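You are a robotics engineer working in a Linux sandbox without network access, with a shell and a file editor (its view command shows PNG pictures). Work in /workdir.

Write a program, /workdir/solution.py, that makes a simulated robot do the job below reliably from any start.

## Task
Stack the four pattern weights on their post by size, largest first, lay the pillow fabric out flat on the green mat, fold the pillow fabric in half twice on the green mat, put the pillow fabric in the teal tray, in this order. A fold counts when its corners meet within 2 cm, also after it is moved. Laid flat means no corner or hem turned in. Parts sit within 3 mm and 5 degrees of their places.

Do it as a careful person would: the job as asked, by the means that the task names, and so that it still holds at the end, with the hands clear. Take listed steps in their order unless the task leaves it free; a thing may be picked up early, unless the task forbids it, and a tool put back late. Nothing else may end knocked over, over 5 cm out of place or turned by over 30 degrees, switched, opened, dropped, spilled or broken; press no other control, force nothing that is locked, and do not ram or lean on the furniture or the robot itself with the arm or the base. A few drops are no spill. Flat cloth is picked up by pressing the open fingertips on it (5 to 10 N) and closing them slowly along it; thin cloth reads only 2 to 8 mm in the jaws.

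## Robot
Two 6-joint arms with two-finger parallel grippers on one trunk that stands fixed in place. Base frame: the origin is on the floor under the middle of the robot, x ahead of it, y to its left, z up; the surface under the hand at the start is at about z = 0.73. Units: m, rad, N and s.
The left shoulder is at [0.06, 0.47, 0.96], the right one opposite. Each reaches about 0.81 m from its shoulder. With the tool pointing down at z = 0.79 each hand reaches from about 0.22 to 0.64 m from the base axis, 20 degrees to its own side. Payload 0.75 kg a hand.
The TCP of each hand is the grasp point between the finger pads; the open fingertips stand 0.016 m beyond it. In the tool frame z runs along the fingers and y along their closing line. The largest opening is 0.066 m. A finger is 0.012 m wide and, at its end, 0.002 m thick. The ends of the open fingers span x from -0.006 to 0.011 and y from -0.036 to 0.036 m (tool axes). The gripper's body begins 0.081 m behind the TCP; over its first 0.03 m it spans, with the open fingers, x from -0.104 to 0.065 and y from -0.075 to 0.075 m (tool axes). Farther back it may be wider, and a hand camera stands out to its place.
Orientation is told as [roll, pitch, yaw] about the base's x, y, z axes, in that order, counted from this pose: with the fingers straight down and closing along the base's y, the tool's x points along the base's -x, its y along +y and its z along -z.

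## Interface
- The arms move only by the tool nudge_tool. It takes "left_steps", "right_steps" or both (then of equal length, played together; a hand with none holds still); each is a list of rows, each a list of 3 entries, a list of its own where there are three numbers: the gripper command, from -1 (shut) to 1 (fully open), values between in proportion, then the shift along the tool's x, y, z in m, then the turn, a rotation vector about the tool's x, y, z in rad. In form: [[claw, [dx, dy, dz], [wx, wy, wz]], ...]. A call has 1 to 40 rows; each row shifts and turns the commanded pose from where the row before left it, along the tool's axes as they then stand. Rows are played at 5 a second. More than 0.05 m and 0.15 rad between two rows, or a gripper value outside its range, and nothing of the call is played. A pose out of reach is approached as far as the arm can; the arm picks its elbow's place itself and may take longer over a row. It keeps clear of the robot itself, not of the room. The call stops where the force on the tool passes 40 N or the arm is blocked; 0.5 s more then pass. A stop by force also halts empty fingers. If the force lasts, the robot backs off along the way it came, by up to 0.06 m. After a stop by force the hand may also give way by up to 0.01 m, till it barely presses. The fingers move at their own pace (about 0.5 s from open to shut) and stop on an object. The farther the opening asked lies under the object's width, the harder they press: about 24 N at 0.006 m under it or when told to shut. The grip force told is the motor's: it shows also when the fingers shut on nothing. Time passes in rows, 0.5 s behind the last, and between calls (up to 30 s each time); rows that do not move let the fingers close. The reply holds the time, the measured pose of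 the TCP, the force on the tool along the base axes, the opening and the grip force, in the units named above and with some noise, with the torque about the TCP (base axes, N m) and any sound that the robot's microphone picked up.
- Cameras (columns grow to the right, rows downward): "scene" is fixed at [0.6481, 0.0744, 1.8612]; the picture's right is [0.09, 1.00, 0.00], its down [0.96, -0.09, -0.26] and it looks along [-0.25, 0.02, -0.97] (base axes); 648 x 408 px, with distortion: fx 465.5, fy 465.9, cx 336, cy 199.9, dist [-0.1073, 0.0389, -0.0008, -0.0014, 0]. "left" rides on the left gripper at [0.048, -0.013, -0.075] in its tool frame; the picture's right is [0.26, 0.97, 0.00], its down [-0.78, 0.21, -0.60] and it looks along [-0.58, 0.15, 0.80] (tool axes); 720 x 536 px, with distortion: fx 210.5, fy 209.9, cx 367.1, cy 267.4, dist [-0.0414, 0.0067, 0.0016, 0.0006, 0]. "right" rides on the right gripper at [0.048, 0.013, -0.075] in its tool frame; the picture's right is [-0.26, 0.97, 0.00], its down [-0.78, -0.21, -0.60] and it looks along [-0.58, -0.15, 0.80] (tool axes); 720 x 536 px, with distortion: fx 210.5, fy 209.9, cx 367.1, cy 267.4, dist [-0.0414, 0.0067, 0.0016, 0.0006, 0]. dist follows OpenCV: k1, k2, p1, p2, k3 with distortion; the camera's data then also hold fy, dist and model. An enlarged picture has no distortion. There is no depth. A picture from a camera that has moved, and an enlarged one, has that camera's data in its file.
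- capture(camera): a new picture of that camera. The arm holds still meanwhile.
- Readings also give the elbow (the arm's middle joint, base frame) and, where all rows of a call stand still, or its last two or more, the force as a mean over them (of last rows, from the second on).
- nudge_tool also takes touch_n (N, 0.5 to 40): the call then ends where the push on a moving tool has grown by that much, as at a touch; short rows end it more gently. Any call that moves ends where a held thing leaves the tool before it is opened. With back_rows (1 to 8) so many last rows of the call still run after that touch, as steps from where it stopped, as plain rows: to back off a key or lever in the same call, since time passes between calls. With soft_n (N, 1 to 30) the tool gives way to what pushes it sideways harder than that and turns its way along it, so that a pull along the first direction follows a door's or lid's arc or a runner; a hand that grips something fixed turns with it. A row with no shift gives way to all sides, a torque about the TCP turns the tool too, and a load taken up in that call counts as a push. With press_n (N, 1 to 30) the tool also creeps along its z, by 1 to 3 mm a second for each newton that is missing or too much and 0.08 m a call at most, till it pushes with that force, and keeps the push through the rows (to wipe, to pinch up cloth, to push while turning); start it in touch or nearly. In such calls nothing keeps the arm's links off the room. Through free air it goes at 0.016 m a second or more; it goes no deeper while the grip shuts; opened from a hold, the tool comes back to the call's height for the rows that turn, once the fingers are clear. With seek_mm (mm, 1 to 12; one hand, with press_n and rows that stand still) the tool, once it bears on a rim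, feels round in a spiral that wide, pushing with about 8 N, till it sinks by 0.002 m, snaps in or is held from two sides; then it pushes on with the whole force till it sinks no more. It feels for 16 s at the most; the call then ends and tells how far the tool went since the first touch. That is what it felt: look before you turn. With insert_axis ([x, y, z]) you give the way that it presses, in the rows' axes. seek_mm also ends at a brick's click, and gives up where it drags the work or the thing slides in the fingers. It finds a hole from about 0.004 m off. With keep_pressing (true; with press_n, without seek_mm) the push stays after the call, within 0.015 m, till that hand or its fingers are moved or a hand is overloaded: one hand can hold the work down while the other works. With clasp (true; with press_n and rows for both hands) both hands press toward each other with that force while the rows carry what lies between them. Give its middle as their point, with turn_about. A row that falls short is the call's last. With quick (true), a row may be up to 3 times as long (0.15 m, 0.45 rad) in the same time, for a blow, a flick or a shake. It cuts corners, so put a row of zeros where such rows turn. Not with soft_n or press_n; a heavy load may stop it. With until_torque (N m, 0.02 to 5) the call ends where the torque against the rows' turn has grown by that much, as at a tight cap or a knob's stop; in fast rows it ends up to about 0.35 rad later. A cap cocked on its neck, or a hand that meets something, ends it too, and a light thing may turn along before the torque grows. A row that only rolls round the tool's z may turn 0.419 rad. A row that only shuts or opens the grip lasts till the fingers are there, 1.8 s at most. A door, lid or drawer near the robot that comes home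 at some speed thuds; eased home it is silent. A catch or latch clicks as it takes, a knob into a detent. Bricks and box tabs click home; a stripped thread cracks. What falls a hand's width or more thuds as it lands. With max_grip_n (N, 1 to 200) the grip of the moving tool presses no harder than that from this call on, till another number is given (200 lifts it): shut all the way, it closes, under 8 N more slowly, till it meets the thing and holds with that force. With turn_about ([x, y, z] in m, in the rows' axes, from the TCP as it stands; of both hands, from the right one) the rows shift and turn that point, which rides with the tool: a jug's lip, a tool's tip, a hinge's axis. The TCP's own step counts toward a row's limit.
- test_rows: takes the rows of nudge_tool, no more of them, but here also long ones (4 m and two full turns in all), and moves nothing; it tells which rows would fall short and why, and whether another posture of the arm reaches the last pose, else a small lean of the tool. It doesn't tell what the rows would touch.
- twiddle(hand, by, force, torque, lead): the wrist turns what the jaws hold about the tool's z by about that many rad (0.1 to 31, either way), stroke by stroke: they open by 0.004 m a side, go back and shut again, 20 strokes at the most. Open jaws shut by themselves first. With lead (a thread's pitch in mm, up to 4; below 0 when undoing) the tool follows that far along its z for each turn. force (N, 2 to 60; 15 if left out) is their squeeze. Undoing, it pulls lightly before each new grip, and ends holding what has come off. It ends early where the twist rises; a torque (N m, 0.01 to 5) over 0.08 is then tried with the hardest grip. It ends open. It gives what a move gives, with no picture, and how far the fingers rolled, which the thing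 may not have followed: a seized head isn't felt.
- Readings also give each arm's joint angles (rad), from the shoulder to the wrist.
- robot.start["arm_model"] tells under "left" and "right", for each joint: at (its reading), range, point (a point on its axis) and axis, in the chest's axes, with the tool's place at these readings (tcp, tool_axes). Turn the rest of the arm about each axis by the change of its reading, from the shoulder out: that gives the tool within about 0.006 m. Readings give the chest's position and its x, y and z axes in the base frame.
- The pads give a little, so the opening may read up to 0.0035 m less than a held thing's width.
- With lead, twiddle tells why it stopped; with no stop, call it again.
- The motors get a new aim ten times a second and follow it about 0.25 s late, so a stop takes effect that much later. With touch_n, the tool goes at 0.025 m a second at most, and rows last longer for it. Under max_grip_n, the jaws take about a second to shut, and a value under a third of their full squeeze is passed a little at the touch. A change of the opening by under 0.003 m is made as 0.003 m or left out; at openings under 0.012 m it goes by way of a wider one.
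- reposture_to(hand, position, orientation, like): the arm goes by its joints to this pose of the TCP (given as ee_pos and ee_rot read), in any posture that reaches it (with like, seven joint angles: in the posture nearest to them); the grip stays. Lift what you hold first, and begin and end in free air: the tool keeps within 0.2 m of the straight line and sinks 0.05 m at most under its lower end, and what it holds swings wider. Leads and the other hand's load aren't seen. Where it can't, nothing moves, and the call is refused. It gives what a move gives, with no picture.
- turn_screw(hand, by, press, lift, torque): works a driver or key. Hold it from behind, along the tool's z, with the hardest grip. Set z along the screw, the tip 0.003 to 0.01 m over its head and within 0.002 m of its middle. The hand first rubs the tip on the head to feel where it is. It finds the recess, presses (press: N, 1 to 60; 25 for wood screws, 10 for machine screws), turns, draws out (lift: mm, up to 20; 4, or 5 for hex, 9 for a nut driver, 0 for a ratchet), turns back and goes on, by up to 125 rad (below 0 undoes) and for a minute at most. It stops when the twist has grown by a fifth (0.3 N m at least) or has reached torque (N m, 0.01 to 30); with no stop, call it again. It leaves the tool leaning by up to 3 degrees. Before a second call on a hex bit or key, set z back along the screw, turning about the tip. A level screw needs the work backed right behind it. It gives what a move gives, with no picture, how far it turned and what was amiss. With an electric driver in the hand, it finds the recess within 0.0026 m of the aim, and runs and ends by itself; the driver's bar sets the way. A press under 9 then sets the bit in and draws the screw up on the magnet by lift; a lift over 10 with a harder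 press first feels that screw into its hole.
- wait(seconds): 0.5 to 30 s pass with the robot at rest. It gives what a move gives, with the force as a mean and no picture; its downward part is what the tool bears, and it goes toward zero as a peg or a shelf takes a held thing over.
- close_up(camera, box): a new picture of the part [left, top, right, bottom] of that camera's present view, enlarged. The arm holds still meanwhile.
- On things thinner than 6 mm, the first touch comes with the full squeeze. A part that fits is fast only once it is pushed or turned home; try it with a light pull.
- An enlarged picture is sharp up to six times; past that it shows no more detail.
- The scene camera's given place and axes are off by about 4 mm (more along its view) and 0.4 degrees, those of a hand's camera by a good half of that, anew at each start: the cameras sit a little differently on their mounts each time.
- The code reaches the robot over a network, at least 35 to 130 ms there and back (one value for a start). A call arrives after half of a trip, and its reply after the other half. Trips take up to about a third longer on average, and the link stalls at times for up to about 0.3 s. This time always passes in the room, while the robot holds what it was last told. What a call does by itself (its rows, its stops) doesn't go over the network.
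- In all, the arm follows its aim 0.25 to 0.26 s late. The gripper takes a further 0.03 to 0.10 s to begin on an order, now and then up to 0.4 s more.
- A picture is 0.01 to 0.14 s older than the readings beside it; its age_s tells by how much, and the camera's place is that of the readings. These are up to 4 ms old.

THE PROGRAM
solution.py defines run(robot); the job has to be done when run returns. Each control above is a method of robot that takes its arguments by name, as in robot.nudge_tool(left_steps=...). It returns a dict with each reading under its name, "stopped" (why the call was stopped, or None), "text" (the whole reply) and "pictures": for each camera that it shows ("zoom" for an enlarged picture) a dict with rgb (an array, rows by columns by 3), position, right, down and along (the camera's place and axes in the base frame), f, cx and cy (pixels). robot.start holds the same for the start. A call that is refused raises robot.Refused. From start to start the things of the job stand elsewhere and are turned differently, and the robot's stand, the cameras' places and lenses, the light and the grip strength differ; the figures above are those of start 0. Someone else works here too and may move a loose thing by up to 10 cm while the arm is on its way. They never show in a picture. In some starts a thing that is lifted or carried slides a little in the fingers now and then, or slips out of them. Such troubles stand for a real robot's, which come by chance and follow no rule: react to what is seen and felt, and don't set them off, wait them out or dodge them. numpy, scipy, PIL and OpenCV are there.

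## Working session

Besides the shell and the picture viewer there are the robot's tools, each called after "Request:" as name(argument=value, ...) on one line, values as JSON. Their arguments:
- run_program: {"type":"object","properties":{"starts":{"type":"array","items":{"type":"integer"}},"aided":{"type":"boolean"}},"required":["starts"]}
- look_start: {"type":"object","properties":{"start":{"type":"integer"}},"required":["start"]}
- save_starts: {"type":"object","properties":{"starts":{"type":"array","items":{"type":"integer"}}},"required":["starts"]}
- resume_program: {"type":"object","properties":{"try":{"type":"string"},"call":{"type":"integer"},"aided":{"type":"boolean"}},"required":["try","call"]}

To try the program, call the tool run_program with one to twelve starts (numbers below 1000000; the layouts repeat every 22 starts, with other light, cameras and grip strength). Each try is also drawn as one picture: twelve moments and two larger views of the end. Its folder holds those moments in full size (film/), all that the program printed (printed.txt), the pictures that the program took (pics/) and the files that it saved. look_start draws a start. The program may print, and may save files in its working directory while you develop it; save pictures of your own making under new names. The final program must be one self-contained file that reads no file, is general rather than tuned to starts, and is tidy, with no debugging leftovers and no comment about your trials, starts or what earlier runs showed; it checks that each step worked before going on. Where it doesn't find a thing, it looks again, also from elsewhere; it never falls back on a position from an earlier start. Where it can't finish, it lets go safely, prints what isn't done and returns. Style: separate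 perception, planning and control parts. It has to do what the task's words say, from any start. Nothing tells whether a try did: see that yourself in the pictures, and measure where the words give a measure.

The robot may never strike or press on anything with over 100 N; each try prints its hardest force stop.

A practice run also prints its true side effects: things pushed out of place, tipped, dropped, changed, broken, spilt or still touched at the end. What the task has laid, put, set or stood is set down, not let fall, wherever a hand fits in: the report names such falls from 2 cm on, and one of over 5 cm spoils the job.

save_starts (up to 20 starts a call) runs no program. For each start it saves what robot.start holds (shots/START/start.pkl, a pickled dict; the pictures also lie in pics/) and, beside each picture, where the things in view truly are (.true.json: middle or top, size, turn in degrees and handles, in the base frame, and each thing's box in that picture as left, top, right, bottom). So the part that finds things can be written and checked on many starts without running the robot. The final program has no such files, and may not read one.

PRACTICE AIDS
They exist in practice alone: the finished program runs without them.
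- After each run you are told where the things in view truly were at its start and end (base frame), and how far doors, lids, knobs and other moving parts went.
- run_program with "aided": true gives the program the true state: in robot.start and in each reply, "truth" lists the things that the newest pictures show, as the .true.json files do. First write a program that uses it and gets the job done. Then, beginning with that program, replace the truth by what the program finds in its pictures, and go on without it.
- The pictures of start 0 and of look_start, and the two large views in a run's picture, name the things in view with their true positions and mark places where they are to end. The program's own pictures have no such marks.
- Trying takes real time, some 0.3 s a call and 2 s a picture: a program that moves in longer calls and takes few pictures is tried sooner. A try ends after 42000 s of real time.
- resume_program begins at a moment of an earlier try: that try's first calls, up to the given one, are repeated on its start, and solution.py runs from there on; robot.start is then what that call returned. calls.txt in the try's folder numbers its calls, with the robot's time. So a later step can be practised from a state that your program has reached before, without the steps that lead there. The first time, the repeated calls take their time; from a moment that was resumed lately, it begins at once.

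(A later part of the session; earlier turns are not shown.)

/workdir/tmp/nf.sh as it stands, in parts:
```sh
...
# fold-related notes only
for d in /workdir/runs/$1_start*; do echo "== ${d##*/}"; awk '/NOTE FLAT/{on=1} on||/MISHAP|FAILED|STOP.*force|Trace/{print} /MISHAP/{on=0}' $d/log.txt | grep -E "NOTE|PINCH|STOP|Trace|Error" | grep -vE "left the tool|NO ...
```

Request:
run_program(starts=[69,70,71,72,73,74,75,76,77,78,79,80], aided=true)

```text
start 69: the program ran to its end; ended at 797 s after 557 calls; force stops 0; side effects: none; picture: runs/152_start69/film.png
truly, at the start (base frame, m): weight post middle [0.569, -0.28, 0.772], turned -178.0 degrees; large pattern weight middle [0.437, -0.343, 0.744], turned -105.0 degrees; medium pattern weight middle [0.364, -0.253, 0.744], turned -105.0 degrees; small pattern weight middle [0.331, -0.317, 0.744], turned -63.0 degrees; tiny pattern weight middle [0.457, -0.268, 0.744], turned -105.0 degrees; pillow fabric middle [0.679, 0.483, 0.753], its own corners [[0.743, 0.588, 0.745], [0.573, 0.554, 0.739], [0.6, 0.382, 0.739], [0.798, 0.423, 0.747]], 28% lying open; green mat top [0.475, 0.075, 0.73], turned 90.0 degrees; fabric tray top [0.384, 0.413, 0.734], turned -91.0 degrees; teal tray middle [0.384, 0.413, 0.75], turned -91.0 degrees; pattern weight tray middle [0.399, -0.302, 0.736], turned -105.0 degrees
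truly, at the end (base frame, m): weight post middle [0.567, -0.281, 0.772], turned -178.0 degrees; large pattern weight middle [0.566, -0.281, 0.751], turned -105.0 degrees; medium pattern weight middle [0.566, -0.282, 0.765], turned -121.0 degrees; small pattern weight middle [0.566, -0.282, 0.779], turned -50.0 degrees; tiny pattern weight middle [0.567, -0.282, 0.793], turned -133.0 degrees; pillow fabric middle [0.388, 0.408, 0.738], its own corners [[0.302, 0.323, 0.738], [0.309, 0.312, 0.735], [0.303, 0.309, 0.736], [0.304, 0.315, 0.741]], 27% lying open; green mat top [0.475, 0.075, 0.73], turned 90.0 degrees; fabric tray top [0.384, 0.413, 0.734], turned -91.0 degrees; pattern weight tray middle [0.399, -0.302, 0.736], turned -105.0 degrees; teal tray middle [0.384, 0.413, 0.75], turned -91.0 degrees

start 70: the program ran to its end; ended at 542 s after 394 calls; force stops 0; side effects: none; picture: runs/152_start70/film.png
truly, at the start (base frame, m): weight post middle [0.562, -0.352, 0.772], turned 2.0 degrees; large pattern weight middle [0.422, -0.427, 0.744], turned 68.0 degrees; medium pattern weight middle [0.326, -0.364, 0.744], turned -77.0 degrees; small pattern weight middle [0.344, -0.44, 0.744], turned -77.0 degrees; tiny pattern weight middle [0.415, -0.334, 0.744], turned -77.0 degrees; pillow fabric middle [0.63, 0.399, 0.753], its own corners [[0.716, 0.488, 0.745], [0.543, 0.492, 0.739], [0.53, 0.319, 0.739], [0.733, 0.315, 0.747]], 27% lying open; green mat top [0.475, -0.025, 0.73], turned 90.0 degrees; fabric tray top [0.368, 0.356, 0.734], turned -88.0 degrees; teal tray middle [0.368, 0.356, 0.75], turned -88.0 degrees; pattern weight tray middle [0.38, -0.39, 0.736], turned -77.0 degrees
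truly, at the end (base frame, m): weight post middle [0.599, -0.403, 0.772], turned 0.0 degrees; large pattern weight middle [0.598, -0.403, 0.751], turned 125.0 degrees; medium pattern weight middle [0.599, -0.402, 0.765], turned -42.0 degrees; small pattern weight middle [0.599, -0.402, 0.779], turned -39.0 degrees; tiny pattern weight middle [0.599, -0.402, 0.793], turned -37.0 degrees; pillow fabric middle [0.382, 0.016, 0.737], its own corners [[0.456, -0.093, 0.736], [0.443, 0.001, 0.754], [0.453, -0.01, 0.738], [0.443, -0.06, 0.731]], 26% lying open; green mat top [0.475, -0.025, 0.73], turned 90.0 degrees; fabric tray top [0.368, 0.356, 0.734], turned -88.0 degrees; teal tray middle [0.368, 0.356, 0.75], turned -88.0 degrees; pattern weight tray middle [0.38, -0.391, 0.736], turned -77.0 degrees

start 71: the program ran to its end; ended at 582 s after 439 calls; force stops 1, the hardest at 48 N; side effects: pillow fabric is still touched; picture: runs/152_start71/film.png
truly, at the start (base frame, m): weight post middle [0.574, -0.277, 0.772], turned -60.0 degrees; large pattern weight middle [0.428, -0.377, 0.744], turned -82.0 degrees; medium pattern weight middle [0.344, -0.328, 0.744], turned -149.0 degrees; small pattern weight middle [0.337, -0.4, 0.744], turned -82.0 degrees; tiny pattern weight middle [0.419, -0.289, 0.744], turned 31.0 degrees; pillow fabric middle [0.681, 0.434, 0.753], its own corners [[0.752, 0.535, 0.745], [0.58, 0.512, 0.739], [0.594, 0.339, 0.739], [0.795, 0.367, 0.747]], 27% lying open; green mat top [0.475, 0.025, 0.73], turned 90.0 degrees; fabric tray top [0.385, 0.412, 0.734], turned -86.0 degrees; pattern weight tray middle [0.377, -0.354, 0.736], turned -82.0 degrees; teal tray middle [0.385, 0.412, 0.75], turned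 -86.0 degrees
truly, at the end (base frame, m): weight post middle [0.575, -0.28, 0.772], turned -60.0 degrees; large pattern weight middle [0.574, -0.28, 0.751], turned -82.0 degrees; medium pattern weight middle [0.575, -0.279, 0.765], turned -148.0 degrees; small pattern weight middle [0.575, -0.28, 0.779], turned -111.0 degrees; tiny pattern weight middle [0.576, -0.279, 0.793], turned -51.0 degrees; pillow fabric middle [0.593, 0.013, 0.752], its own corners [[0.652, -0.146, 0.754], [0.566, 0.194, 0.836], [0.474, 0.215, 0.731], [0.667, -0.144, 0.765]], 41% lying open; green mat top [0.475, 0.025, 0.73], turned 90.0 degrees; fabric tray top [0.385, 0.412, 0.734], turned -86.0 degrees; remnant basket middle [0.682, 0.431, 0.76], turned -84.0 degrees; teal tray middle [0.385, 0.412, 0.75], turned -86.0 degrees; pattern weight tray middle [0.377, -0.354, 0.736], turned -82.0 degrees

start 72: the program ran to its end; ended at 608 s after 466 calls; force stops 0; side effects: none; picture: runs/152_start72/film.png
truly, at the start (base frame, m): weight post middle [0.544, -0.309, 0.772], turned -153.0 degrees; large pattern weight middle [0.416, -0.442, 0.744], turned -94.0 degrees; medium pattern weight middle [0.328, -0.368, 0.744], turned -94.0 degrees; small pattern weight middle [0.325, -0.454, 0.744], turned -151.0 degrees; tiny pattern weight middle [0.421, -0.365, 0.744], turned -94.0 degrees; pillow fabric middle [0.656, 0.328, 0.753], its own corners [[0.773, 0.368, 0.745], [0.621, 0.451, 0.739], [0.53, 0.303, 0.739], [0.709, 0.207, 0.747]], 27% lying open; green mat top [0.475, -0.025, 0.73], turned 90.0 degrees; fabric tray top [0.366, 0.381, 0.734], turned -96.0 degrees; teal tray middle [0.366, 0.381, 0.75], turned -96.0 degrees; pattern weight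 tray middle [0.371, -0.409, 0.736], turned -94.0 degrees
truly, at the end (base frame, m): weight post middle [0.542, -0.311, 0.772], turned -153.0 degrees; large pattern weight middle [0.542, -0.312, 0.751], turned -92.0 degrees; medium pattern weight middle [0.542, -0.312, 0.765], turned -112.0 degrees; small pattern weight middle [0.542, -0.312, 0.779], turned 174.0 degrees; tiny pattern weight middle [0.543, -0.312, 0.793], turned -116.0 degrees; pillow fabric middle [0.522, -0.053, 0.731], its own corners [[0.395, -0.292, 0.738], [0.34, 0.136, 0.731], [0.648, 0.179, 0.734], [0.694, -0.246, 0.731]], 98% lying open; green mat top [0.475, -0.025, 0.73], turned 90.0 degrees; fabric tray top [0.366, 0.381, 0.734], turned -96.0 degrees; teal tray middle [0.366, 0.381, 0.75], turned -96.0 degrees; pattern weight tray middle [0.371, -0.409, 0.736], turned -94.0 degrees

start 73: the program ran to its end; ended at 642 s after 448 calls; force stops 0; side effects: none; picture: runs/152_start73/film.png
truly, at the start (base frame, m): weight post middle [0.573, -0.366, 0.772], turned 131.0 degrees; large pattern weight middle [0.403, -0.447, 0.744], turned -94.0 degrees; medium pattern weight middle [0.324, -0.37, 0.744], turned 111.0 degrees; small pattern weight middle [0.326, -0.443, 0.744], turned 1.0 degrees; tiny pattern weight middle [0.408, -0.37, 0.744], turned -94.0 degrees; pillow fabric middle [0.649, 0.318, 0.753], its own corners [[0.746, 0.395, 0.745], [0.574, 0.422, 0.739], [0.54, 0.251, 0.739], [0.74, 0.222, 0.747]], 27% lying open; green mat top [0.475, -0.025, 0.73], turned 90.0 degrees; fabric tray top [0.393, 0.366, 0.734], turned -94.0 degrees; pattern weight tray middle [0.358, -0.414, 0.736], turned -94.0 degrees; teal tray middle [0.393,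 0.366, 0.75], turned -94.0 degrees
truly, at the end (base frame, m): weight post middle [0.573, -0.366, 0.772], turned 131.0 degrees; large pattern weight middle [0.572, -0.366, 0.751], turned -94.0 degrees; medium pattern weight middle [0.572, -0.366, 0.765], turned 58.0 degrees; small pattern weight middle [0.572, -0.366, 0.779], turned -2.0 degrees; tiny pattern weight middle [0.572, -0.365, 0.793], turned -128.0 degrees; pillow fabric middle [0.453, -0.063, 0.731], its own corners [[0.578, -0.305, 0.731], [0.632, 0.122, 0.74], [0.331, 0.172, 0.731], [0.274, -0.257, 0.732]], 99% lying open; green mat top [0.475, -0.025, 0.73], turned 90.0 degrees; fabric tray top [0.393, 0.366, 0.734], turned -94.0 degrees; teal tray middle [0.393, 0.366, 0.75], turned -94.0 degrees; pattern weight tray middle [0.358, -0.414, 0.736], turned -94.0 degrees

start 74: the program ran to its end; ended at 560 s after 411 calls; force stops 0; side effects: none; picture: runs/152_start74/film.png
truly, at the start (base frame, m): weight post middle [0.56, -0.364, 0.772], turned -36.0 degrees; large pattern weight middle [0.422, -0.431, 0.744], turned -90.0 degrees; medium pattern weight middle [0.329, -0.364, 0.744], turned -90.0 degrees; small pattern weight middle [0.329, -0.442, 0.744], turned -90.0 degrees; tiny pattern weight middle [0.407, -0.353, 0.744], turned -172.0 degrees; pillow fabric middle [0.647, 0.312, 0.753], its own corners [[0.718, 0.412, 0.745], [0.546, 0.39, 0.739], [0.56, 0.217, 0.739], [0.761, 0.244, 0.747]], 28% lying open; green mat top [0.475, -0.025, 0.73], turned 90.0 degrees; fabric tray top [0.398, 0.363, 0.734], turned -87.0 degrees; teal tray middle [0.398, 0.363, 0.75], turned -87.0 degrees; pattern weight tray middle [0.375, -0.401, 0.736], turned -90.0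 degrees
truly, at the end (base frame, m): weight post middle [0.56, -0.364, 0.772], turned -36.0 degrees; large pattern weight middle [0.559, -0.364, 0.751], turned -90.0 degrees; medium pattern weight middle [0.559, -0.364, 0.765], turned -129.0 degrees; small pattern weight middle [0.559, -0.365, 0.779], turned -91.0 degrees; tiny pattern weight middle [0.559, -0.363, 0.793], turned 137.0 degrees; pillow fabric middle [0.457, -0.028, 0.732], its own corners [[0.308, -0.247, 0.731], [0.332, 0.17, 0.731], [0.603, 0.175, 0.731], [0.613, -0.232, 0.731]], 91% lying open; green mat top [0.475, -0.025, 0.73], turned 90.0 degrees; fabric tray top [0.398, 0.363, 0.734], turned -87.0 degrees; teal tray middle [0.398, 0.363, 0.75], turned -87.0 degrees; pattern weight tray middle [0.375, -0.401, 0.736], turned -90.0 degrees

start 75: the program ran to its end; ended at 479 s after 349 calls; force stops 0; side effects: none; picture: runs/152_start75/film.png
truly, at the start (base frame, m): weight post middle [0.588, -0.411, 0.772], turned -172.0 degrees; large pattern weight middle [0.381, -0.424, 0.744], turned 70.0 degrees; medium pattern weight middle [0.338, -0.336, 0.744], turned -109.0 degrees; small pattern weight middle [0.313, -0.41, 0.744], turned -109.0 degrees; tiny pattern weight middle [0.429, -0.358, 0.744], turned -109.0 degrees; pillow fabric middle [0.633, 0.352, 0.753], its own corners [[0.741, 0.411, 0.745], [0.577, 0.467, 0.739], [0.514, 0.305, 0.739], [0.706, 0.242, 0.747]], 27% lying open; green mat top [0.475, -0.025, 0.73], turned 90.0 degrees; fabric tray top [0.367, 0.394, 0.734], turned -92.0 degrees; teal tray middle [0.367, 0.394, 0.75], turned -92.0 degrees; pattern weight tray middle [0.369, -0.387, 0.736], turned -109.0 degrees
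truly, at the end (base frame, m): weight post middle [0.588, -0.411, 0.772], turned -172.0 degrees; large pattern weight middle [0.587, -0.411, 0.751], turned 70.0 degrees; medium pattern weight middle [0.587, -0.411, 0.765], turned -131.0 degrees; small pattern weight middle [0.588, -0.411, 0.779], turned -121.0 degrees; tiny pattern weight middle [0.589, -0.411, 0.793], turned -137.0 degrees; pillow fabric middle [0.375, 0.381, 0.738], its own corners [[0.299, 0.279, 0.741], [0.298, 0.286, 0.735], [0.292, 0.278, 0.736], [0.3, 0.283, 0.737]], 27% lying open; green mat top [0.475, -0.025, 0.73], turned 90.0 degrees; fabric tray top [0.367, 0.394, 0.734], turned -92.0 degrees; teal tray middle [0.367, 0.394, 0.75], turned -92.0 degrees; remnant basket middle [0.633, 0.349, 0.76], turned -110.0 degrees; pattern weight tray middle [0.37, -0.387, 0.736], turned -109.0 degrees

start 76: the program ran to its end; ended at 273 s after 227 calls; force stops 0; side effects: none; picture: runs/152_start76/film.png
truly, at the start (base frame, m): weight post middle [0.583, -0.274, 0.772], turned 79.0 degrees; large pattern weight middle [0.467, -0.388, 0.744], turned -84.0 degrees; medium pattern weight middle [0.367, -0.329, 0.744], turned -84.0 degrees; small pattern weight middle [0.375, -0.407, 0.744], turned -84.0 degrees; tiny pattern weight middle [0.477, -0.314, 0.744], turned 145.0 degrees; pillow fabric middle [0.664, 0.413, 0.753], its own corners [[0.736, 0.513, 0.745], [0.564, 0.493, 0.739], [0.577, 0.319, 0.739], [0.778, 0.345, 0.747]], 27% lying open; green mat top [0.525, 0.025, 0.73], turned 90.0 degrees; fabric tray top [0.407, 0.382, 0.734], turned -88.0 degrees; pattern weight tray middle [0.417, -0.363, 0.736], turned -84.0 degrees; teal tray middle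 [0.407, 0.382, 0.75], turned -88.0 degrees
truly, at the end (base frame, m): weight post middle [0.584, -0.277, 0.772], turned 79.0 degrees; large pattern weight middle [0.585, -0.277, 0.751], turned -86.0 degrees; medium pattern weight middle [0.584, -0.276, 0.765], turned -119.0 degrees; small pattern weight middle [0.585, -0.277, 0.779], turned -114.0 degrees; tiny pattern weight middle [0.396, -0.345, 0.744], turned 155.0 degrees; pillow fabric middle [0.664, 0.413, 0.753], its own corners [[0.736, 0.513, 0.745], [0.564, 0.493, 0.739], [0.577, 0.319, 0.739], [0.778, 0.345, 0.747]], 27% lying open; green mat top [0.525, 0.025, 0.73], turned 90.0 degrees; fabric tray top [0.407, 0.382, 0.734], turned -88.0 degrees; pattern weight tray middle [0.417, -0.362, 0.736], turned -84.0 degrees; teal tray middle [0.407, 0.382, 0.75], turned -88.0 degrees

start 77: the program ran to its end; ended at 602 s after 442 calls; force stops 0; side effects: pillow fabric is still touched; picture: runs/152_start77/film.png
truly, at the start (base frame, m): weight post middle [0.55, -0.311, 0.772], turned -159.0 degrees; large pattern weight middle [0.385, -0.442, 0.744], turned -89.0 degrees; medium pattern weight middle [0.291, -0.376, 0.744], turned -89.0 degrees; small pattern weight middle [0.277, -0.453, 0.744], turned -16.0 degrees; tiny pattern weight middle [0.394, -0.366, 0.744], turned 1.0 degrees; pillow fabric middle [0.659, 0.388, 0.753], its own corners [[0.718, 0.496, 0.745], [0.55, 0.454, 0.739], [0.584, 0.283, 0.739], [0.78, 0.334, 0.747]], 27% lying open; green mat top [0.475, -0.025, 0.73], turned 90.0 degrees; fabric tray top [0.379, 0.34, 0.734], turned -80.0 degrees; pattern weight tray middle [0.337, -0.413, 0.736], turned -89.0 degrees; teal tray middle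 [0.379, 0.34, 0.75], turned -80.0 degrees
truly, at the end (base frame, m): weight post middle [0.548, -0.314, 0.772], turned -158.0 degrees; large pattern weight middle [0.548, -0.315, 0.751], turned -86.0 degrees; medium pattern weight middle [0.547, -0.314, 0.765], turned -112.0 degrees; small pattern weight middle [0.547, -0.315, 0.779], turned -8.0 degrees; tiny pattern weight middle [0.547, -0.315, 0.793], turned 2.0 degrees; pillow fabric middle [0.42, -0.052, 0.739], its own corners [[0.386, -0.259, 0.731], [0.523, 0.035, 0.747], [0.316, 0.131, 0.736], [0.429, -0.242, 0.731]], 36% lying open; green mat top [0.475, -0.025, 0.73], turned 90.0 degrees; fabric tray top [0.379, 0.34, 0.734], turned -80.0 degrees; teal tray middle [0.379, 0.34, 0.75], turned -80.0 degrees; pattern weight tray middle [0.337, -0.413, 0.736], turned -89.0 degrees; remnant basket middle [0.661, 0.385, 0.76], turned -77.0 degrees

start 78: the program ran to its end; ended at 649 s after 475 calls; force stops 0; side effects: none; picture: runs/152_start78/film.png
truly, at the start (base frame, m): weight post middle [0.611, -0.281, 0.772], turned -6.0 degrees; large pattern weight middle [0.476, -0.364, 0.744], turned -85.0 degrees; medium pattern weight middle [0.377, -0.305, 0.744], turned -85.0 degrees; small pattern weight middle [0.385, -0.383, 0.744], turned -85.0 degrees; tiny pattern weight middle [0.455, -0.307, 0.744], turned 6.0 degrees; pillow fabric middle [0.657, 0.45, 0.753], its own corners [[0.732, 0.547, 0.745], [0.56, 0.533, 0.739], [0.566, 0.359, 0.739], [0.767, 0.377, 0.747]], 27% lying open; green mat top [0.525, 0.025, 0.73], turned 90.0 degrees; fabric tray top [0.406, 0.435, 0.734], turned -88.0 degrees; pattern weight tray middle [0.427, -0.339, 0.736], turned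 -85.0 degrees
truly, at the end (base frame, m): weight post middle [0.609, -0.283, 0.772], turned -6.0 degrees; large pattern weight middle [0.61, -0.283, 0.751], turned -57.0 degrees; medium pattern weight middle [0.61, -0.283, 0.765], turned -112.0 degrees; small pattern weight middle [0.61, -0.284, 0.779], turned -118.0 degrees; tiny pattern weight middle [0.608, -0.283, 0.793], turned 6.0 degrees; pillow fabric middle [0.411, 0.423, 0.738], its own corners [[0.321, 0.33, 0.739], [0.348, 0.317, 0.736], [0.343, 0.317, 0.737], [0.325, 0.333, 0.735]], 27% lying open; green mat top [0.525, 0.025, 0.73], turned 90.0 degrees; fabric tray top [0.406, 0.435, 0.734], turned -88.0 degrees; pattern weight tray middle [0.427, -0.339, 0.736], turned -85.0 degrees; teal tray middle [0.406, 0.435, 0.75], turned -88.0 degrees

start 79: the program ran to its end; ended at 470 s after 332 calls; force stops 0; side effects: none; picture: runs/152_start79/film.png
truly, at the start (base frame, m): weight post middle [0.573, -0.384, 0.772], turned 38.0 degrees; large pattern weight middle [0.407, -0.437, 0.744], turned -86.0 degrees; medium pattern weight middle [0.309, -0.376, 0.744], turned -86.0 degrees; small pattern weight middle [0.315, -0.454, 0.744], turned -86.0 degrees; tiny pattern weight middle [0.401, -0.36, 0.744], turned -86.0 degrees; pillow fabric middle [0.607, 0.377, 0.753], its own corners [[0.681, 0.475, 0.745], [0.509, 0.459, 0.739], [0.518, 0.285, 0.739], [0.719, 0.306, 0.747]], 27% lying open; green mat top [0.475, -0.025, 0.73], turned 90.0 degrees; fabric tray top [0.357, 0.369, 0.734], turned -91.0 degrees; pattern weight tray middle [0.358, -0.41, 0.736], turned -86.0 degrees; teal tray middle [0.357, 0.369, 0.75], turned -91.0 degrees; remnant basket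 middle [0.608, 0.374, 0.76], turned -86.0 degrees
truly, at the end (base frame, m): weight post middle [0.572, -0.384, 0.772], turned 38.0 degrees; large pattern weight middle [0.572, -0.385, 0.751], turned -91.0 degrees; medium pattern weight middle [0.571, -0.384, 0.765], turned -122.0 degrees; small pattern weight middle [0.571, -0.385, 0.779], turned -86.0 degrees; tiny pattern weight middle [0.571, -0.385, 0.793], turned -143.0 degrees; pillow fabric middle [0.371, 0.367, 0.738], its own corners [[0.29, 0.264, 0.742], [0.305, 0.27, 0.735], [0.3, 0.26, 0.736], [0.294, 0.266, 0.739]], 28% lying open; green mat top [0.475, -0.025, 0.73], turned 90.0 degrees; fabric tray top [0.357, 0.369, 0.734], turned -91.0 degrees; teal tray middle [0.357, 0.369, 0.75], turned -91.0 degrees; remnant basket middle [0.608, 0.374, 0.76], turned -86.0 degrees; pattern weight tray middle [0.358, -0.41, 0.736], turned -86.0 degrees

start 80: the program ran to its end; ended at 767 s after 535 calls; force stops 0; side effects: none; picture: runs/152_start80/film.png
truly, at the start (base frame, m): weight post middle [0.538, -0.327, 0.772], turned -24.0 degrees; large pattern weight middle [0.376, -0.44, 0.744], turned -41.0 degrees; medium pattern weight middle [0.298, -0.362, 0.744], turned -91.0 degrees; small pattern weight middle [0.296, -0.44, 0.744], turned -91.0 degrees; tiny pattern weight middle [0.367, -0.346, 0.744], turned 179.0 degrees; pillow fabric middle [0.627, 0.394, 0.753], its own corners [[0.733, 0.456, 0.745], [0.567, 0.507, 0.739], [0.509, 0.343, 0.739], [0.703, 0.285, 0.747]], 28% lying open; green mat top [0.475, -0.025, 0.73], turned 90.0 degrees; fabric tray top [0.37, 0.39, 0.734], turned -90.0 degrees; pattern weight tray middle [0.343, -0.401, 0.736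], turned -91.0 degrees
truly, at the end (base frame, m): weight post middle [0.538, -0.329, 0.772], turned -24.0 degrees; large pattern weight middle [0.538, -0.33, 0.751], turned -61.0 degrees; medium pattern weight middle [0.537, -0.329, 0.765], turned -120.0 degrees; small pattern weight middle [0.538, -0.33, 0.779], turned -108.0 degrees; tiny pattern weight middle [0.538, -0.328, 0.793], turned 119.0 degrees; pillow fabric middle [0.365, 0.032, 0.734], its own corners [[0.428, -0.083, 0.731], [0.437, -0.076, 0.731], [0.439, -0.068, 0.736], [0.435, -0.061, 0.73]], 28% lying open; green mat top [0.475, -0.025, 0.73], turned 90.0 degrees; fabric tray top [0.37, 0.39, 0.734], turned -90.0 degrees; pattern weight tray middle [0.343, -0.401, 0.736], turned -91.0 degrees; teal tray middle [0.37, 0.39, 0.75], turned -90.0 degrees
```

```bash
cd /workdir; for d in runs/152_start*; do echo "== ${d##*/}"; grep -E "NOTE (FLAT|MISHAP|FAILED|DONE|beyond|gap|in |W|ends)|force on the tool" $d/log.txt | grep -v ">>" | sed -E 's/^\[([0-9]+) ([0-9]+)s [0-9]+r\] */\1\/\2s /; s/NOTE //; s/\(the readings.*//' | cut -c1-130 | tr '\n' '|'; echo; done
```

```text
== 152_start69
143/157s W ['[-1,0,21]', '[-1,-1,35]', '[-1,-1,49]', '[0,-1,63]']|360/490s FLAT 490 -1.0|377/521s ends [[0.97, 17.0, 11.0], [0.95, 10.0, 10.0]]|414/586s beyond [[-1,1],[0,-1],[1,-2]] [[13,0],[8,2],[-2,-3],[4,7]]|429/612s gap 24 [19,2,15] true 16 [[15,1,7],[9,3,1],[1,-2,2],[6,7,13]]|445/634s gap 13 [7,3,12] true 12 [[4,2,11],[9,4,1],[1,-2,2],[4,4,11]]|459/655s gap 11 [9,1,7] true 10 [[10,0,5],[8,3,1],[1,-2,2],[2,3,8]]|475/677s gap 18 [11,1,16] true 11 [[10,-1,6],[9,4,1],[0,-1,2],[4,2,9]]|491/700s gap 20 [8,1,19] true 9 [[8,0,6],[7,4,1],[0,-1,2],[3,1,7]]|505/720s gap 14 [8,0,12] true 10 [[10,-2,5],[9,3,1],[0,-2,2],[4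,2,7]]|521/749s in 11|525/755s gap 19 [14,-1,18] true 15 [[15,-2,10],[4,6,5],[1,0,6],[8,2,13]]|535/768s in 9|539/774s gap 19 [15,-3,16] true 14 [[15,-3,8],[4,4,5],[1,-2,6],[7,0,10]]|549/786s in 9|553/792s gap 21 [16,-1,19] true 14 [[14,-1,8],[4,6,5],[0,1,6],[6,1,11]]|553/792s MISHAP the fabric's corners have parted in the tray|557/795s FAILED time|
== 152_start70
128/132s W ['[-1,0,21]', '[0,1,35]', '[0,1,49]', '[0,1,63]']|321/419s FLAT 419 1.0|338/449s ends [[0.96, 9.0, 12.0], [0.97, 19.0, 11.0]]|375/512s beyond [[-2,8],[-2,8],[0,7]] [[-2,8],[93,7],[82,0],[34,17]]|390/537s MISHAP the packet's corners do not lie open on each other|394/540s FAILED time|
== 152_start71
128/136s W ['[-1,0,21]', '[0,1,35]', '[0,0,49]', '[1,1,63]']|284/356s FLAT 356 -1.0|301/384s ends [[0.98, 16.0, 11.0], [0.93, 9.0, 11.0]]|316/415s STOP stopped in row 3 (left hand): the force on the tool passed its limit at 48 N |355/458s MISHAP the jaws get no clean hold of all layers|439/582s FAILED time|
== 152_start72
151/158s W ['[0,-1,21]', '[0,-1,35]', '[0,-1,49]', '[1,-1,63]']|466/606s FAILED time|
== 152_start73
261/327s W ['[-1,0,21]', '[-1,0,35]', '[-1,0,49]', '[-1,1,63]']|448/641s FAILED time|
== 152_start74
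128/138s W ['[-1,0,21]', '[-1,0,35]', '[-1,-1,49]', '[-1,1,63]']|411/558s FAILED time|
== 152_start75
128/134s W ['[-1,0,21]', '[-1,0,35]', '[0,0,49]', '[1,0,63]']|214/270s FLAT 270 -1.0|231/299s ends [[0.98, 19.0, 11.0], [0.98, 8.0, 10.0]]|267/362s beyond [[-7,11],[-2,2],[-1,0]] [[10,5],[7,5],[-3,0],[-7,9]]|282/387s gap 24 [19,-5,15] true 20 [[17,-7,12],[13,-6,1],[4,-10,1],[-1,-1,4]]|297/407s gap 15 [1,2,11] true 16 [[2,1,11],[14,-3,1],[5,-9,1],[0,-1,4]]|315/429s gap 13 [2,0,8] true 15 [[1,-1,7],[13,-5,1],[5,-11,1],[1,-2,3]]|331/456s in 9|335/462s gap 16 [6,6,18] true 11 [[4,5,14],[8,3,5],[0,-1,6],[4,6,7]]|345/473s in 10|349/479s gap 9 [3,6,10] true 10 [[1,6,11],[8,4,5],[0,-1,6],[5,6,7]]|349/479s DONE 479|
== 152_start76
227/273s FAILED a pattern weight does not go on the post|
== 152_start77
151/165s W ['[0,-1,21]', '[-1,0,35]', '[-1,-1,49]', '[-1,-1,63]']|225/282s FLAT 282 -1.0|242/317s ends [[0.97, 24.0, 11.0], [0.7, 9.0, 20.0]]|298/406s beyond [[0,1],[2,-2],[19,-15]] [[9,5],[16,-14],[0,-3],[18,-1]]|298/406s MISHAP the strip's end has fallen beyond the other one|442/602s FAILED time|
== 152_start78
128/134s W ['[1,0,21]', '[1,0,35]', '[1,-1,49]', '[-1,0,63]']|255/326s FLAT 326 -1.0|275/355s ends [[0.99, 22.0, 11.0], [0.97, 9.0, 10.0]]|311/420s beyond [[-2,2],[-2,2],[18,-7]] [[2,5],[10,4],[-3,1],[8,0]]|326/445s gap 11 [4,2,11] true 14 [[6,3,10],[13,4,1],[1,-1,1],[12,0,10]]|342/466s gap 10 [2,2,11] true 13 [[5,3,11],[13,4,1],[1,-1,1],[11,0,10]]|359/487s gap 19 [2,-5,10] true 14 [[4,-1,4],[11,5,1],[1,-1,2],[12,-8,1]]|373/505s gap 16 [5,-11,11] true 17 [[8,-8,13],[11,3,1],[0,-2,1],[14,-4,5]]|393/534s gap 29 [13,-13,23] true 24 [[15,-12,17],[11,3,1],[0,-1,1],[15,-4,8]]|409/556s gap 12 [0,-1,12] true 19 [[3,0,12],[9,15,1],[-3,10,1],[9,5,1]]|423/575s gap 5 [0,-3,4] true 22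 [[1,0,2],[9,20,1],[-1,16,2],[11,-1,1]]|439/602s in 6|443/608s gap 26 [12,-21,8] true 27 [[13,-18,5],[2,6,6],[1,1,7],[16,-17,5]]|453/620s in 6|457/626s gap 26 [13,-22,7] true 27 [[14,-19,5],[3,5,6],[2,0,7],[17,-17,5]]|467/638s in 7|471/644s gap 27 [14,-23,9] true 30 [[14,-22,9],[1,6,6],[1,1,7],[17,-18,5]]|471/644s MISHAP the fabric's corners have parted in the tray|475/647s FAILED time|
== 152_start79
128/140s W ['[0,-1,21]', '[-1,0,35]', '[-1,-1,49]', '[-1,-1,63]']|214/277s FLAT 277 -1.0|231/306s ends [[0.97, 19.0, 11.0], [0.98, 10.0, 10.0]]|267/371s beyond [[-3,0],[-2,-2],[-2,-2]] [[14,-1],[8,2],[-4,-2],[-5,-1]]|282/396s gap 26 [22,-8,13] true 28 [[22,-8,17],[12,2,1],[0,0,1],[-1,-1,4]]|298/418s gap 9 [1,2,10] true 20 [[2,0,14],[13,9,1],[2,5,1],[2,2,4]]|312/437s gap 6 [-1,2,6] true 17 [[1,-1,3],[12,12,1],[0,7,1],[4,1,2]]|328/464s in 3|332/470s gap 13 [6,-8,13] true 18 [[4,-11,12],[10,4,5],[0,-1,6],[6,-7,9]]|332/470s DONE 470|
== 152_start80
128/140s W ['[0,-1,21]', '[-1,0,35]', '[0,-1,49]', '[0,1,63]']|390/542s FLAT 542 1.0|407/571s ends [[0.94, 7.0, 11.0], [0.94, 20.0, 10.0]]|451/647s beyond [[-4,2],[4,-11],[4,-11]] [[-4,-1],[3,-11],[16,-7],[16,-8]]|466/672s gap 27 [23,-6,14] true 24 [[-1,1,1],[6,-8,1],[20,-6,12],[19,-7,1]]|482/695s gap 23 [19,-9,10] true 23 [[-2,0,1],[7,-9,1],[17,-8,13],[20,-6,1]]|498/717s gap 27 [20,-10,16] true 25 [[-1,0,1],[6,-10,1],[17,-9,15],[20,-6,1]]|514/739s gap 26 [19,-10,15] true 25 [[-1,0,1],[7,-10,1],[18,-10,15],[20,-6,1]]|531/762s gap 20 [15,-12,7] true 23 [[-1,1,1],[6,-8,1],[14,-10,6],[21,-6,0]]|531/762s MISHAP the fabric's corners do not meet|535/765s FAILED time|
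```

```bash
cd /workdir && cat src/65_weights.py src/38_weight_plan.py; awk -F'[[ ]' '$2>100' runs/152_start76/log.txt | grep -v "^\[.*>> " | cut -c1-170 | head -60
```

```text
def survey(rig, table):
    """Find the post, the trays and the basket, or see where they have got to."""
    for _ in range(3):
        view = rig.scene_view()
        table.see_post(view)
        guesses = {name: (vessel.outline.middle, 0.12) for name, vessel in table.vessels.items()}
        if len(guesses) < len(VESSELS):
            fabric = fabric_extent(view)
            guesses = {"teal tray": (teal_patch(view), 0.08), "basket": (fabric and fabric.middle, 0.08),
                       "weight tray": (table.post, 0.35)}
        for name, (near, spread) in guesses.items():
            if near is not None:
                table.see_vessel(view, name, near, spread)
        if table.post is not None and len(table.vessels) == len(VESSELS):
            return
    raise StepFailed("the post, the trays and the basket are not all to be seen")


def seek_weight(rig, table, diameter):
    """Find a weight with the scene camera: first in its tray, then in ever wider rings around it."""
    park(rig, ["right"])
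    survey(rig, table)
    tray = table.vessels["weight tray"].outline
    for near in [tray.middle] + [tray.middle + radius * heading(angle) for radius in (0.2, 0.4)
                                 for angle in np.arange(-1.6, 1.7, 0.16 / radius)]:
        view = rig.scene_view(above(Rectangle(near, np.full(2, 0.3), 0.0).corners))
        if diameter in [size for size in WEIGHT_DIAMETERS if size <= diameter and table.see_weight(view, size, near, 0.14)]:
            return
    raise StepFailed("a pattern weight is not to be seen")


def take_weight(rig, table, diameter):
    """Grip a weight after a close look at it; tells the pose of the grip, or None if there was none."""
    arm, opening = rig.arms["right"], min(diameter + 0.014, FULL_OPENING)
    for _ in range(3):
        expected, pose = table.weights[diameter], plan_weight_grasp(arm, table, diameter, opening)
        travel(rig, {"right": pose}, opening)
        rig.move({"right": raised(pose, 0.075)}, rest=1)
        view = rig.hand_view("right")
        if not table.see_weight(view, diameter, expected, 0.12):
            return None
        if length(table.weights[diameter] - expected) < 0.012:
            break
    pose = plan_weight_grasp(arm, table, diameter, opening)
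    rig.steer("right", raised(pose, 0.02), 0.15)
    where(rig, 'right')  #dev
    rig.steer("right", pose)
    where(rig, 'right'); log('grasp', pose.point)  #dev
    rig.set_jaws({"right": 0.0})
    where(rig, 'right')  #dev
    rig.move({"right": raised(pose, 0.02)}, speed=0.05)
    if abs(rig.opening("right") - diameter + 0.001) > 0.004:
        let_go(rig, ["right"], opening)
        return None
    return pose


def sight_post(rig, table, diameter):
    """From beside the post, see where it stands and how the weight sits in the hand.

    Tells the way from the weight's hole to the fingertips; None if either is not to be seen."""
    arm = rig.arms["right"]
    for _ in range(3):
        aside = leftward(arm.outward(table.post))
        aside *= np.copysign(0.105, (rig.goal("right").point[:2] - table.post) @ aside)
        travel(rig, {"right": Pose(above(table.post + aside), plan_threading(arm, table.post))}, rest=1)
        view, tip = rig.hand_view("right"), rig.tip("right").point
        hole, score = max((find_weight(view, diameter, tip, 0.02, tip[2] - TABLE_Z - under, 0.0003)
                           for under in WEIGHT_UNDER_TIPS + np.arange(-0.002, 0.0071, 0.001)), key=lambda fit: fit[1])
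        log('hole', hole - tip[:2], score, off_truth(diameter, hole), [round(find_weight(view, diameter, tip, 0.02, tip[2] - TABLE_Z - u, 0.0003)[1], 2) for u in np.arange(0.001, 0.009, 0.001)], tip[2])  #dev
        if not rig.holds("right") or score < 0.4:
            return None
        expected, seen = table.post, find_post(view, table.post, 0.13)
        if seen is None:
            park(rig, ["right"])
            survey(rig, table)
            continue
        table.post = seen
        if length(seen - expected) < 0.012:
            return tip[:2] - hole
    return None


def thread_weight(rig, table, diameter, seat):
    """Slide the held weight down the post to its seat; False if it does not go on."""
    offset = sight_post(rig, table, diameter)
    if offset is None:
        return False
    pose = Pose(above(table.post + offset, WEIGHT_UNDER_TIPS), rig.goal("right").axes)

    def lower_to(height, speed=0.05):
        """Tells how far the hand stays above that height."""
        rig.steer("right", raised(pose, height), speed)
        log('lower', (1000 * (rig.tip('right').point - raised(pose, height).point)).round(1), rig.reading['right_wrist_force'])  #dev
        return rig.tip("right").point[2] - raised(pose, height).point[2]

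    lower_to(POST_HEIGHT + 0.022, 0.15)
    for gap in (0.013, 0.007, 0.003):
        lower_to(POST_HEIGHT + gap)
    # A weight that has slid down in the fingers is seated early.
    for height, allowance in zip(np.linspace(POST_HEIGHT - 0.006, seat + 0.001, 4), (0.0035, 0.0035, 0.0035, 0.009)):
        if lower_to(height) > allowance or not rig.holds("right"):
            return False
    seen = find_post(rig.hand_view("right"), table.post, 0.02, least_score=0.2)
    return seen is not None and length(seen - table.post) < 0.008


def is_stacked(rig, table, diameter, seat):
    """Look down on the post for a weight at its seat."""
    travel(rig, {"right": Pose(above(table.post), plan_threading(rig.arms["right"], table.post))}, FULL_OPENING, rest=1)
    view = rig.hand_view("right")
    post = find_post(view, table.post, 0.13)
    if post is None:
        return False
    table.post = post
    middle, score = find_disc(view, post, 0.01, [diameter], seat + WEIGHT_THICKNESS, 0.0005)
    log('NOTE', f'stack {1000 * length(middle - post):.1f} {score:.2f}')  #dev
    return score > 0.5 and length(middle - post) < 0.003


def stack_weight(rig, table, diameter, seat):
    opening = min(diameter + 0.012, FULL_OPENING)
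    for attempt in range(6):
        if attempt or diameter not in table.weights:
            seek_weight(rig, table, diameter)
        grasp = take_weight(rig, table, diameter)
        if grasp is None:
            continue
        seated = False
        try:
            seated = thread_weight(rig, table, diameter, seat)
        finally:
            if not seated and rig.holds("right"):
                log('NOTE back')  #dev
                travel(rig, {"right": grasp})
                rig.move({"right": raised(grasp, 0.002)}, speed=0.1)
            let_go(rig, ["right"], opening)
        if is_stacked(rig, table, diameter, seat):
            return
    raise StepFailed("a pattern weight does not go on the post")


def stack_weights(rig, table):
    park(rig)
    survey(rig, table)
    for level, diameter in enumerate(WEIGHT_DIAMETERS):
        stack_weight(rig, table, diameter, POST_BASE_HEIGHT + level * WEIGHT_THICKNESS)


def plan_threading(arm, post):
    """The hand's axes for sliding a weight down the post."""
    pose, cost = hand_pose(arm, above(post + 0.015 * arm.outward(post), POST_BASE_HEIGHT), level=True)
    if cost > 10:
        raise StepFailed("the post is out of reach")
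    return pose.axes


def plan_weight_grasp(arm, table, diameter, opening):
    """The pose that takes a weight, leaning as it will at the post, with the fingers clear of its neighbours."""
    place = table.weights[diameter]
    point = place + WEIGHT_UNDER_TIPS * UP
    at_post = plan_threading(arm, table.post)
    fingers = np.array([(x, side * (opening / 2 + 0.006), 0) for x in (-0.009, 0, 0.009) for side in (-1, 1)])
    inside = table.vessels.get(table.vessel_at(place))

    def cost(twist):
        axes = turn(twist * UP) @ at_post
        gaps = [length((point + fingers @ axes.T)[:, :2] - middle[:2]).min() - other / 2
                for other, middle in table.weights.items() if other < diameter]
        gaps.append(clearance(table.obstacles, point + hand_shape(opening) @ axes.T, inside).min())
        return 0.001 * abs(twist) - min(0.008, *gaps) + max(arm.overreach(point, axes), 0)

    return Pose(point, turn(min(np.arange(-1.7, 1.7, 0.1), key=cost) * UP) @ at_post)


[101 110s 148r] lower [ 0.3 -0.8  1.4] [-1.5, -2.4, 4.3]
[102 110s 149r] post [ 0.5877 -0.286 ] 0.42 ('off', [3.3, 0.2], 0.772)
[106 114s 154r] post [ 0.5873 -0.286 ] 0.76 ('off', [2.8, 0.2], 0.772)
[106 114s 154r] NOTE stack 0.6 0.69
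[109 118s 157r] weight 0.034 [ 0.4807 -0.3239] 0.0 0.89 ('off', [3.2, -0.7], 0.744)
[110 119s 157r]    right [ 0.4797 -0.3233  0.7595] err [-2.3  0.6 -0.9] [-0.1  0.2 -0.2] F [1.3, -0.1, 0.9] o 0.0479 q [ 0.36  0.64  1.62 -0.02  0.94  0.04]
[111 120s 158r]    right [ 0.4778 -0.3249  0.7383] err [-5.1 -0.4 -2.1] [-0.4  0.9 -0.2] F [-4.4, -0.9, 1.1] o 0.0479 q [ 0.36  0.68  1.62 -0.02  0.91  0.04]
[111 120s 158r] grasp [ 0.4807 -0.3239  0.7395]
[112 121s 159r]    right [ 0.4806 -0.3241  0.7378] err [-2.4  0.3 -2.6] [-0.2  0.3 -0.2] F [-0.3, 0.0, 2.1] o 0.0 q [ 0.36  0.69  1.62 -0.02  0.9   0.04]
[117 127s 163r] post [ 0.5854 -0.2861] 0.79 ('off', [1.0, 0.1], 0.772)
[117 127s 163r] teal tray [0.4032 0.3692] 0.88 ('off', [-4.3, -3.6], 0.75)
[117 127s 164r] basket [0.6611 0.3986] 0.67 ('off', [-4.3, -2.2], 0.76)
[117 127s 164r] weight tray [ 0.4202 -0.3742] 0.78 ('off', [2.7, -2.0], 0.736)
[118 127s 165r] weight 0.034 [ 0.4091 -0.3641] 0.0 0.9 ('off', [3.6, 0.1], 0.744)
[121 132s 168r] weight 0.034 [ 0.4083 -0.3652] 0.0 0.89 ('off', [2.9, -0.9], 0.744)
[122 134s 169r]    right [ 0.4071 -0.3641  0.7609] err [ 1.2 -0.7 -0.2] [-0.3  0.1 -0.3] F [1.6, 0.6, 2.3] o 0.0484 q [ 0.33  0.44  2.   -0.02  0.76  0.02]
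[123 134s 169r]    right [ 0.4079 -0.3658  0.7389] err [ 0.8 -1.3 -0.8] [-0.1  0.1  0.1] F [-0.7, 0.8, 2.0] o 0.0484 q [ 0.32  0.5   2.   -0.02  0.7  -0.  ]
[123 134s 169r] grasp [ 0.4083 -0.3652  0.7395]
[124 136s 170r]    right [ 0.4084 -0.3659  0.7386] err [ 1.3 -1.4 -1.1] [-0.1  0.   0.2] F [-1.7, -0.5, 3.6] o 0.0329 q [ 0.32  0.5   2.   -0.02  0.7  -0.  ]
[127 140s 175r] hole [0.0051 0.0009] 0.5672414302825928 ('off', [9.1, 1.2], 0.855) [0.44, 0.49, 0.54, 0.56, 0.56, 0.53, 0.53, 0.56] 0.8500095823533366
[127 140s 175r] post [ 0.5884 -0.2888] 0.56 ('off', [3.9, -2.6], 0.772)
[128 142s 176r] lower [-4.2  5.1 -7.5] [12.1, 3.9, -1.4]
[129 142s 177r] lower [ 4.5 -4.4  0.4] [3.8, 1.3, 1.0]
[130 143s 178r] lower [-3.1  1.9 -1. ] [9.3, 3.5, -0.8]
[131 144s 178r] lower [ 1.  -2.3  1.5] [-10.0, -3.1, -0.9]
[132 145s 179r] lower [ 1.4 -0.5  5.3] [0.9, -0.4, 9.7]
[132 145s 179r] NOTE back
[138 154s 187r] post [ 0.5877 -0.2861] 0.75 ('off', [3.2, 0.1], 0.772)
[138 154s 187r] NOTE stack 6.6 0.43
[140 158s 190r] post [ 0.5853 -0.2859] 0.79 ('off', [0.8, 0.3], 0.772)
[140 158s 191r] teal tray [0.4032 0.3692] 0.88 ('off', [-4.3, -3.6], 0.75)
[140 158s 192r] basket [0.6613 0.3983] 0.67 ('off', [-4.1, -2.5], 0.76)
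[140 158s 192r] weight tray [ 0.4203 -0.3741] 0.79 ('off', [2.8, -1.9], 0.736)
[141 158s 194r] weight 0.034 [ 0.4097 -0.3644] 0.0 0.9 ('off', [3.3, -0.2], 0.744)
[144 163s 197r] weight 0.034 [ 0.4093 -0.3653] 0.0 0.89 ('off', [2.8, -1.1], 0.744)
[145 164s 197r]    right [ 0.4081 -0.3631  0.7598] err [ 0.  -0.3 -1.1] [-0.2 -0.  -0.1] F [1.3, 0.3, 1.5] o 0.0477 q [ 0.33  0.45  1.99 -0.02  0.76  0.01]
[146 165s 198r]    right [ 0.4079 -0.3652  0.7391] err [-1.3 -0.3 -1.5] [-0.4  0.2 -0.1] F [-0.8, 0.1, 2.3] o 0.0477 q [ 0.33  0.5   2.   -0.03  0.71  0.01]
[146 165s 198r] grasp [ 0.4093 -0.3653  0.7395]
[147 166s 199r]    right [ 0.4082 -0.3652  0.7388] err [-1.1 -0.3 -1.8] [-0.2  0.2 -0. ] F [-0.6, 0.5, 5.6] o 0.0327 q [ 0.32  0.5   2.   -0.02  0.7   0.  ]
[149 169s 201r] STOP stopped in row 4 (right hand): the held thing left the tool; the commanded pose is now the measured one
[151 172s 203r] hole [0.0139 0.0141] 0.15598493814468384 ('off', [225.4, -7.9], 0.744) [0.15, 0.16, 0.15, 0.15, 0.15, 0.15, 0.15, 0.15] 0.8499719048629243
[156 179s 208r] post [ 0.5993 -0.2826] 0.64 ('off', [14.8, 3.6], 0.772)
[156 179s 208r] NOTE stack 7.5 0.38
[158 182s 210r] post [ 0.5854 -0.2859] 0.79 ('off', [0.9, 0.3], 0.772)
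[158 182s 210r] teal tray [0.4032 0.3692] 0.88 ('off', [-4.3, -3.6], 0.75)
[158 182s 211r] basket [0.6613 0.3988] 0.68 ('off', [-4.1, -2.0], 0.76)
[158 182s 211r] weight tray [ 0.4203 -0.3741] 0.79 ('off', [2.8, -1.9], 0.736)
[159 182s 212r] weight 0.034 [ 0.4125 -0.3649] 0.0 0.9 ('off', [4.0, -0.7], 0.744)
[162 187s 215r] weight 0.034 [ 0.4122 -0.3658] 0.0 0.89 ('off', [3.7, -1.6], 0.744)
[163 188s 216r]    right [ 0.4124 -0.3623  0.7602] err [-0.3 -0.2 -0.4] [-0.1  0.2 -0.1] F [0.3, 0.0, 1.2] o 0.0479 q [ 0.33  0.45  1.97 -0.02  0.77  0.  ]
[164 189s 216r]    right [ 0.4133 -0.366   0.7396] err [ 0.9 -0.3 -0.2] [-0.   0.2  0.1] F [0.3, 1.4, 1.6] o 0.0479 q [ 0.32  0.51  1.98 -0.02  0.71 -0.01]
[164 189s 216r] grasp [ 0.4122 -0.3658  0.7395]
[165 190s 217r]    right [ 0.4136 -0.3663  0.7392] err [ 1.1 -0.7 -0.6] [-0.1  0.   0.2] F [0.8, 0.6, 9.0] o 0.0323 q [ 0.32  0.51  1.98 -0.02  0.71 -0.01]
[168 194s 221r] hole [-0.0002  0.0001] 0.5538294315338135 ('off', [5.1, 0.8], 0.851) [0.37, 0.4, 0.42, 0.44, 0.5, 0.54, 0.56, 0.55] 0.849627627798279
[168 194s 221r] post [ 0.5882 -0.2887] 0.57 ('off', [3.8, -2.5], 0.772)
[169 196s 223r] lower [-3.4  1.8 -2.1] [0.3, 0.3, -1.0]
[170 197s 224r] lower [ 2.7 -3.1  2.1] [-9.1, -2.9, 0.0]
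[171 198s 224r] lower [0.8 1.8 2.7] [0.5, 0.6, 1.4]
[172 199s 225r] lower [ 0.5 -0.6  1.4] [1.7, 0.6, 1.1]
[173 199s 226r] lower [ 2.4 -0.6  8. ] [-7.5, -3.2, 14.9]
```

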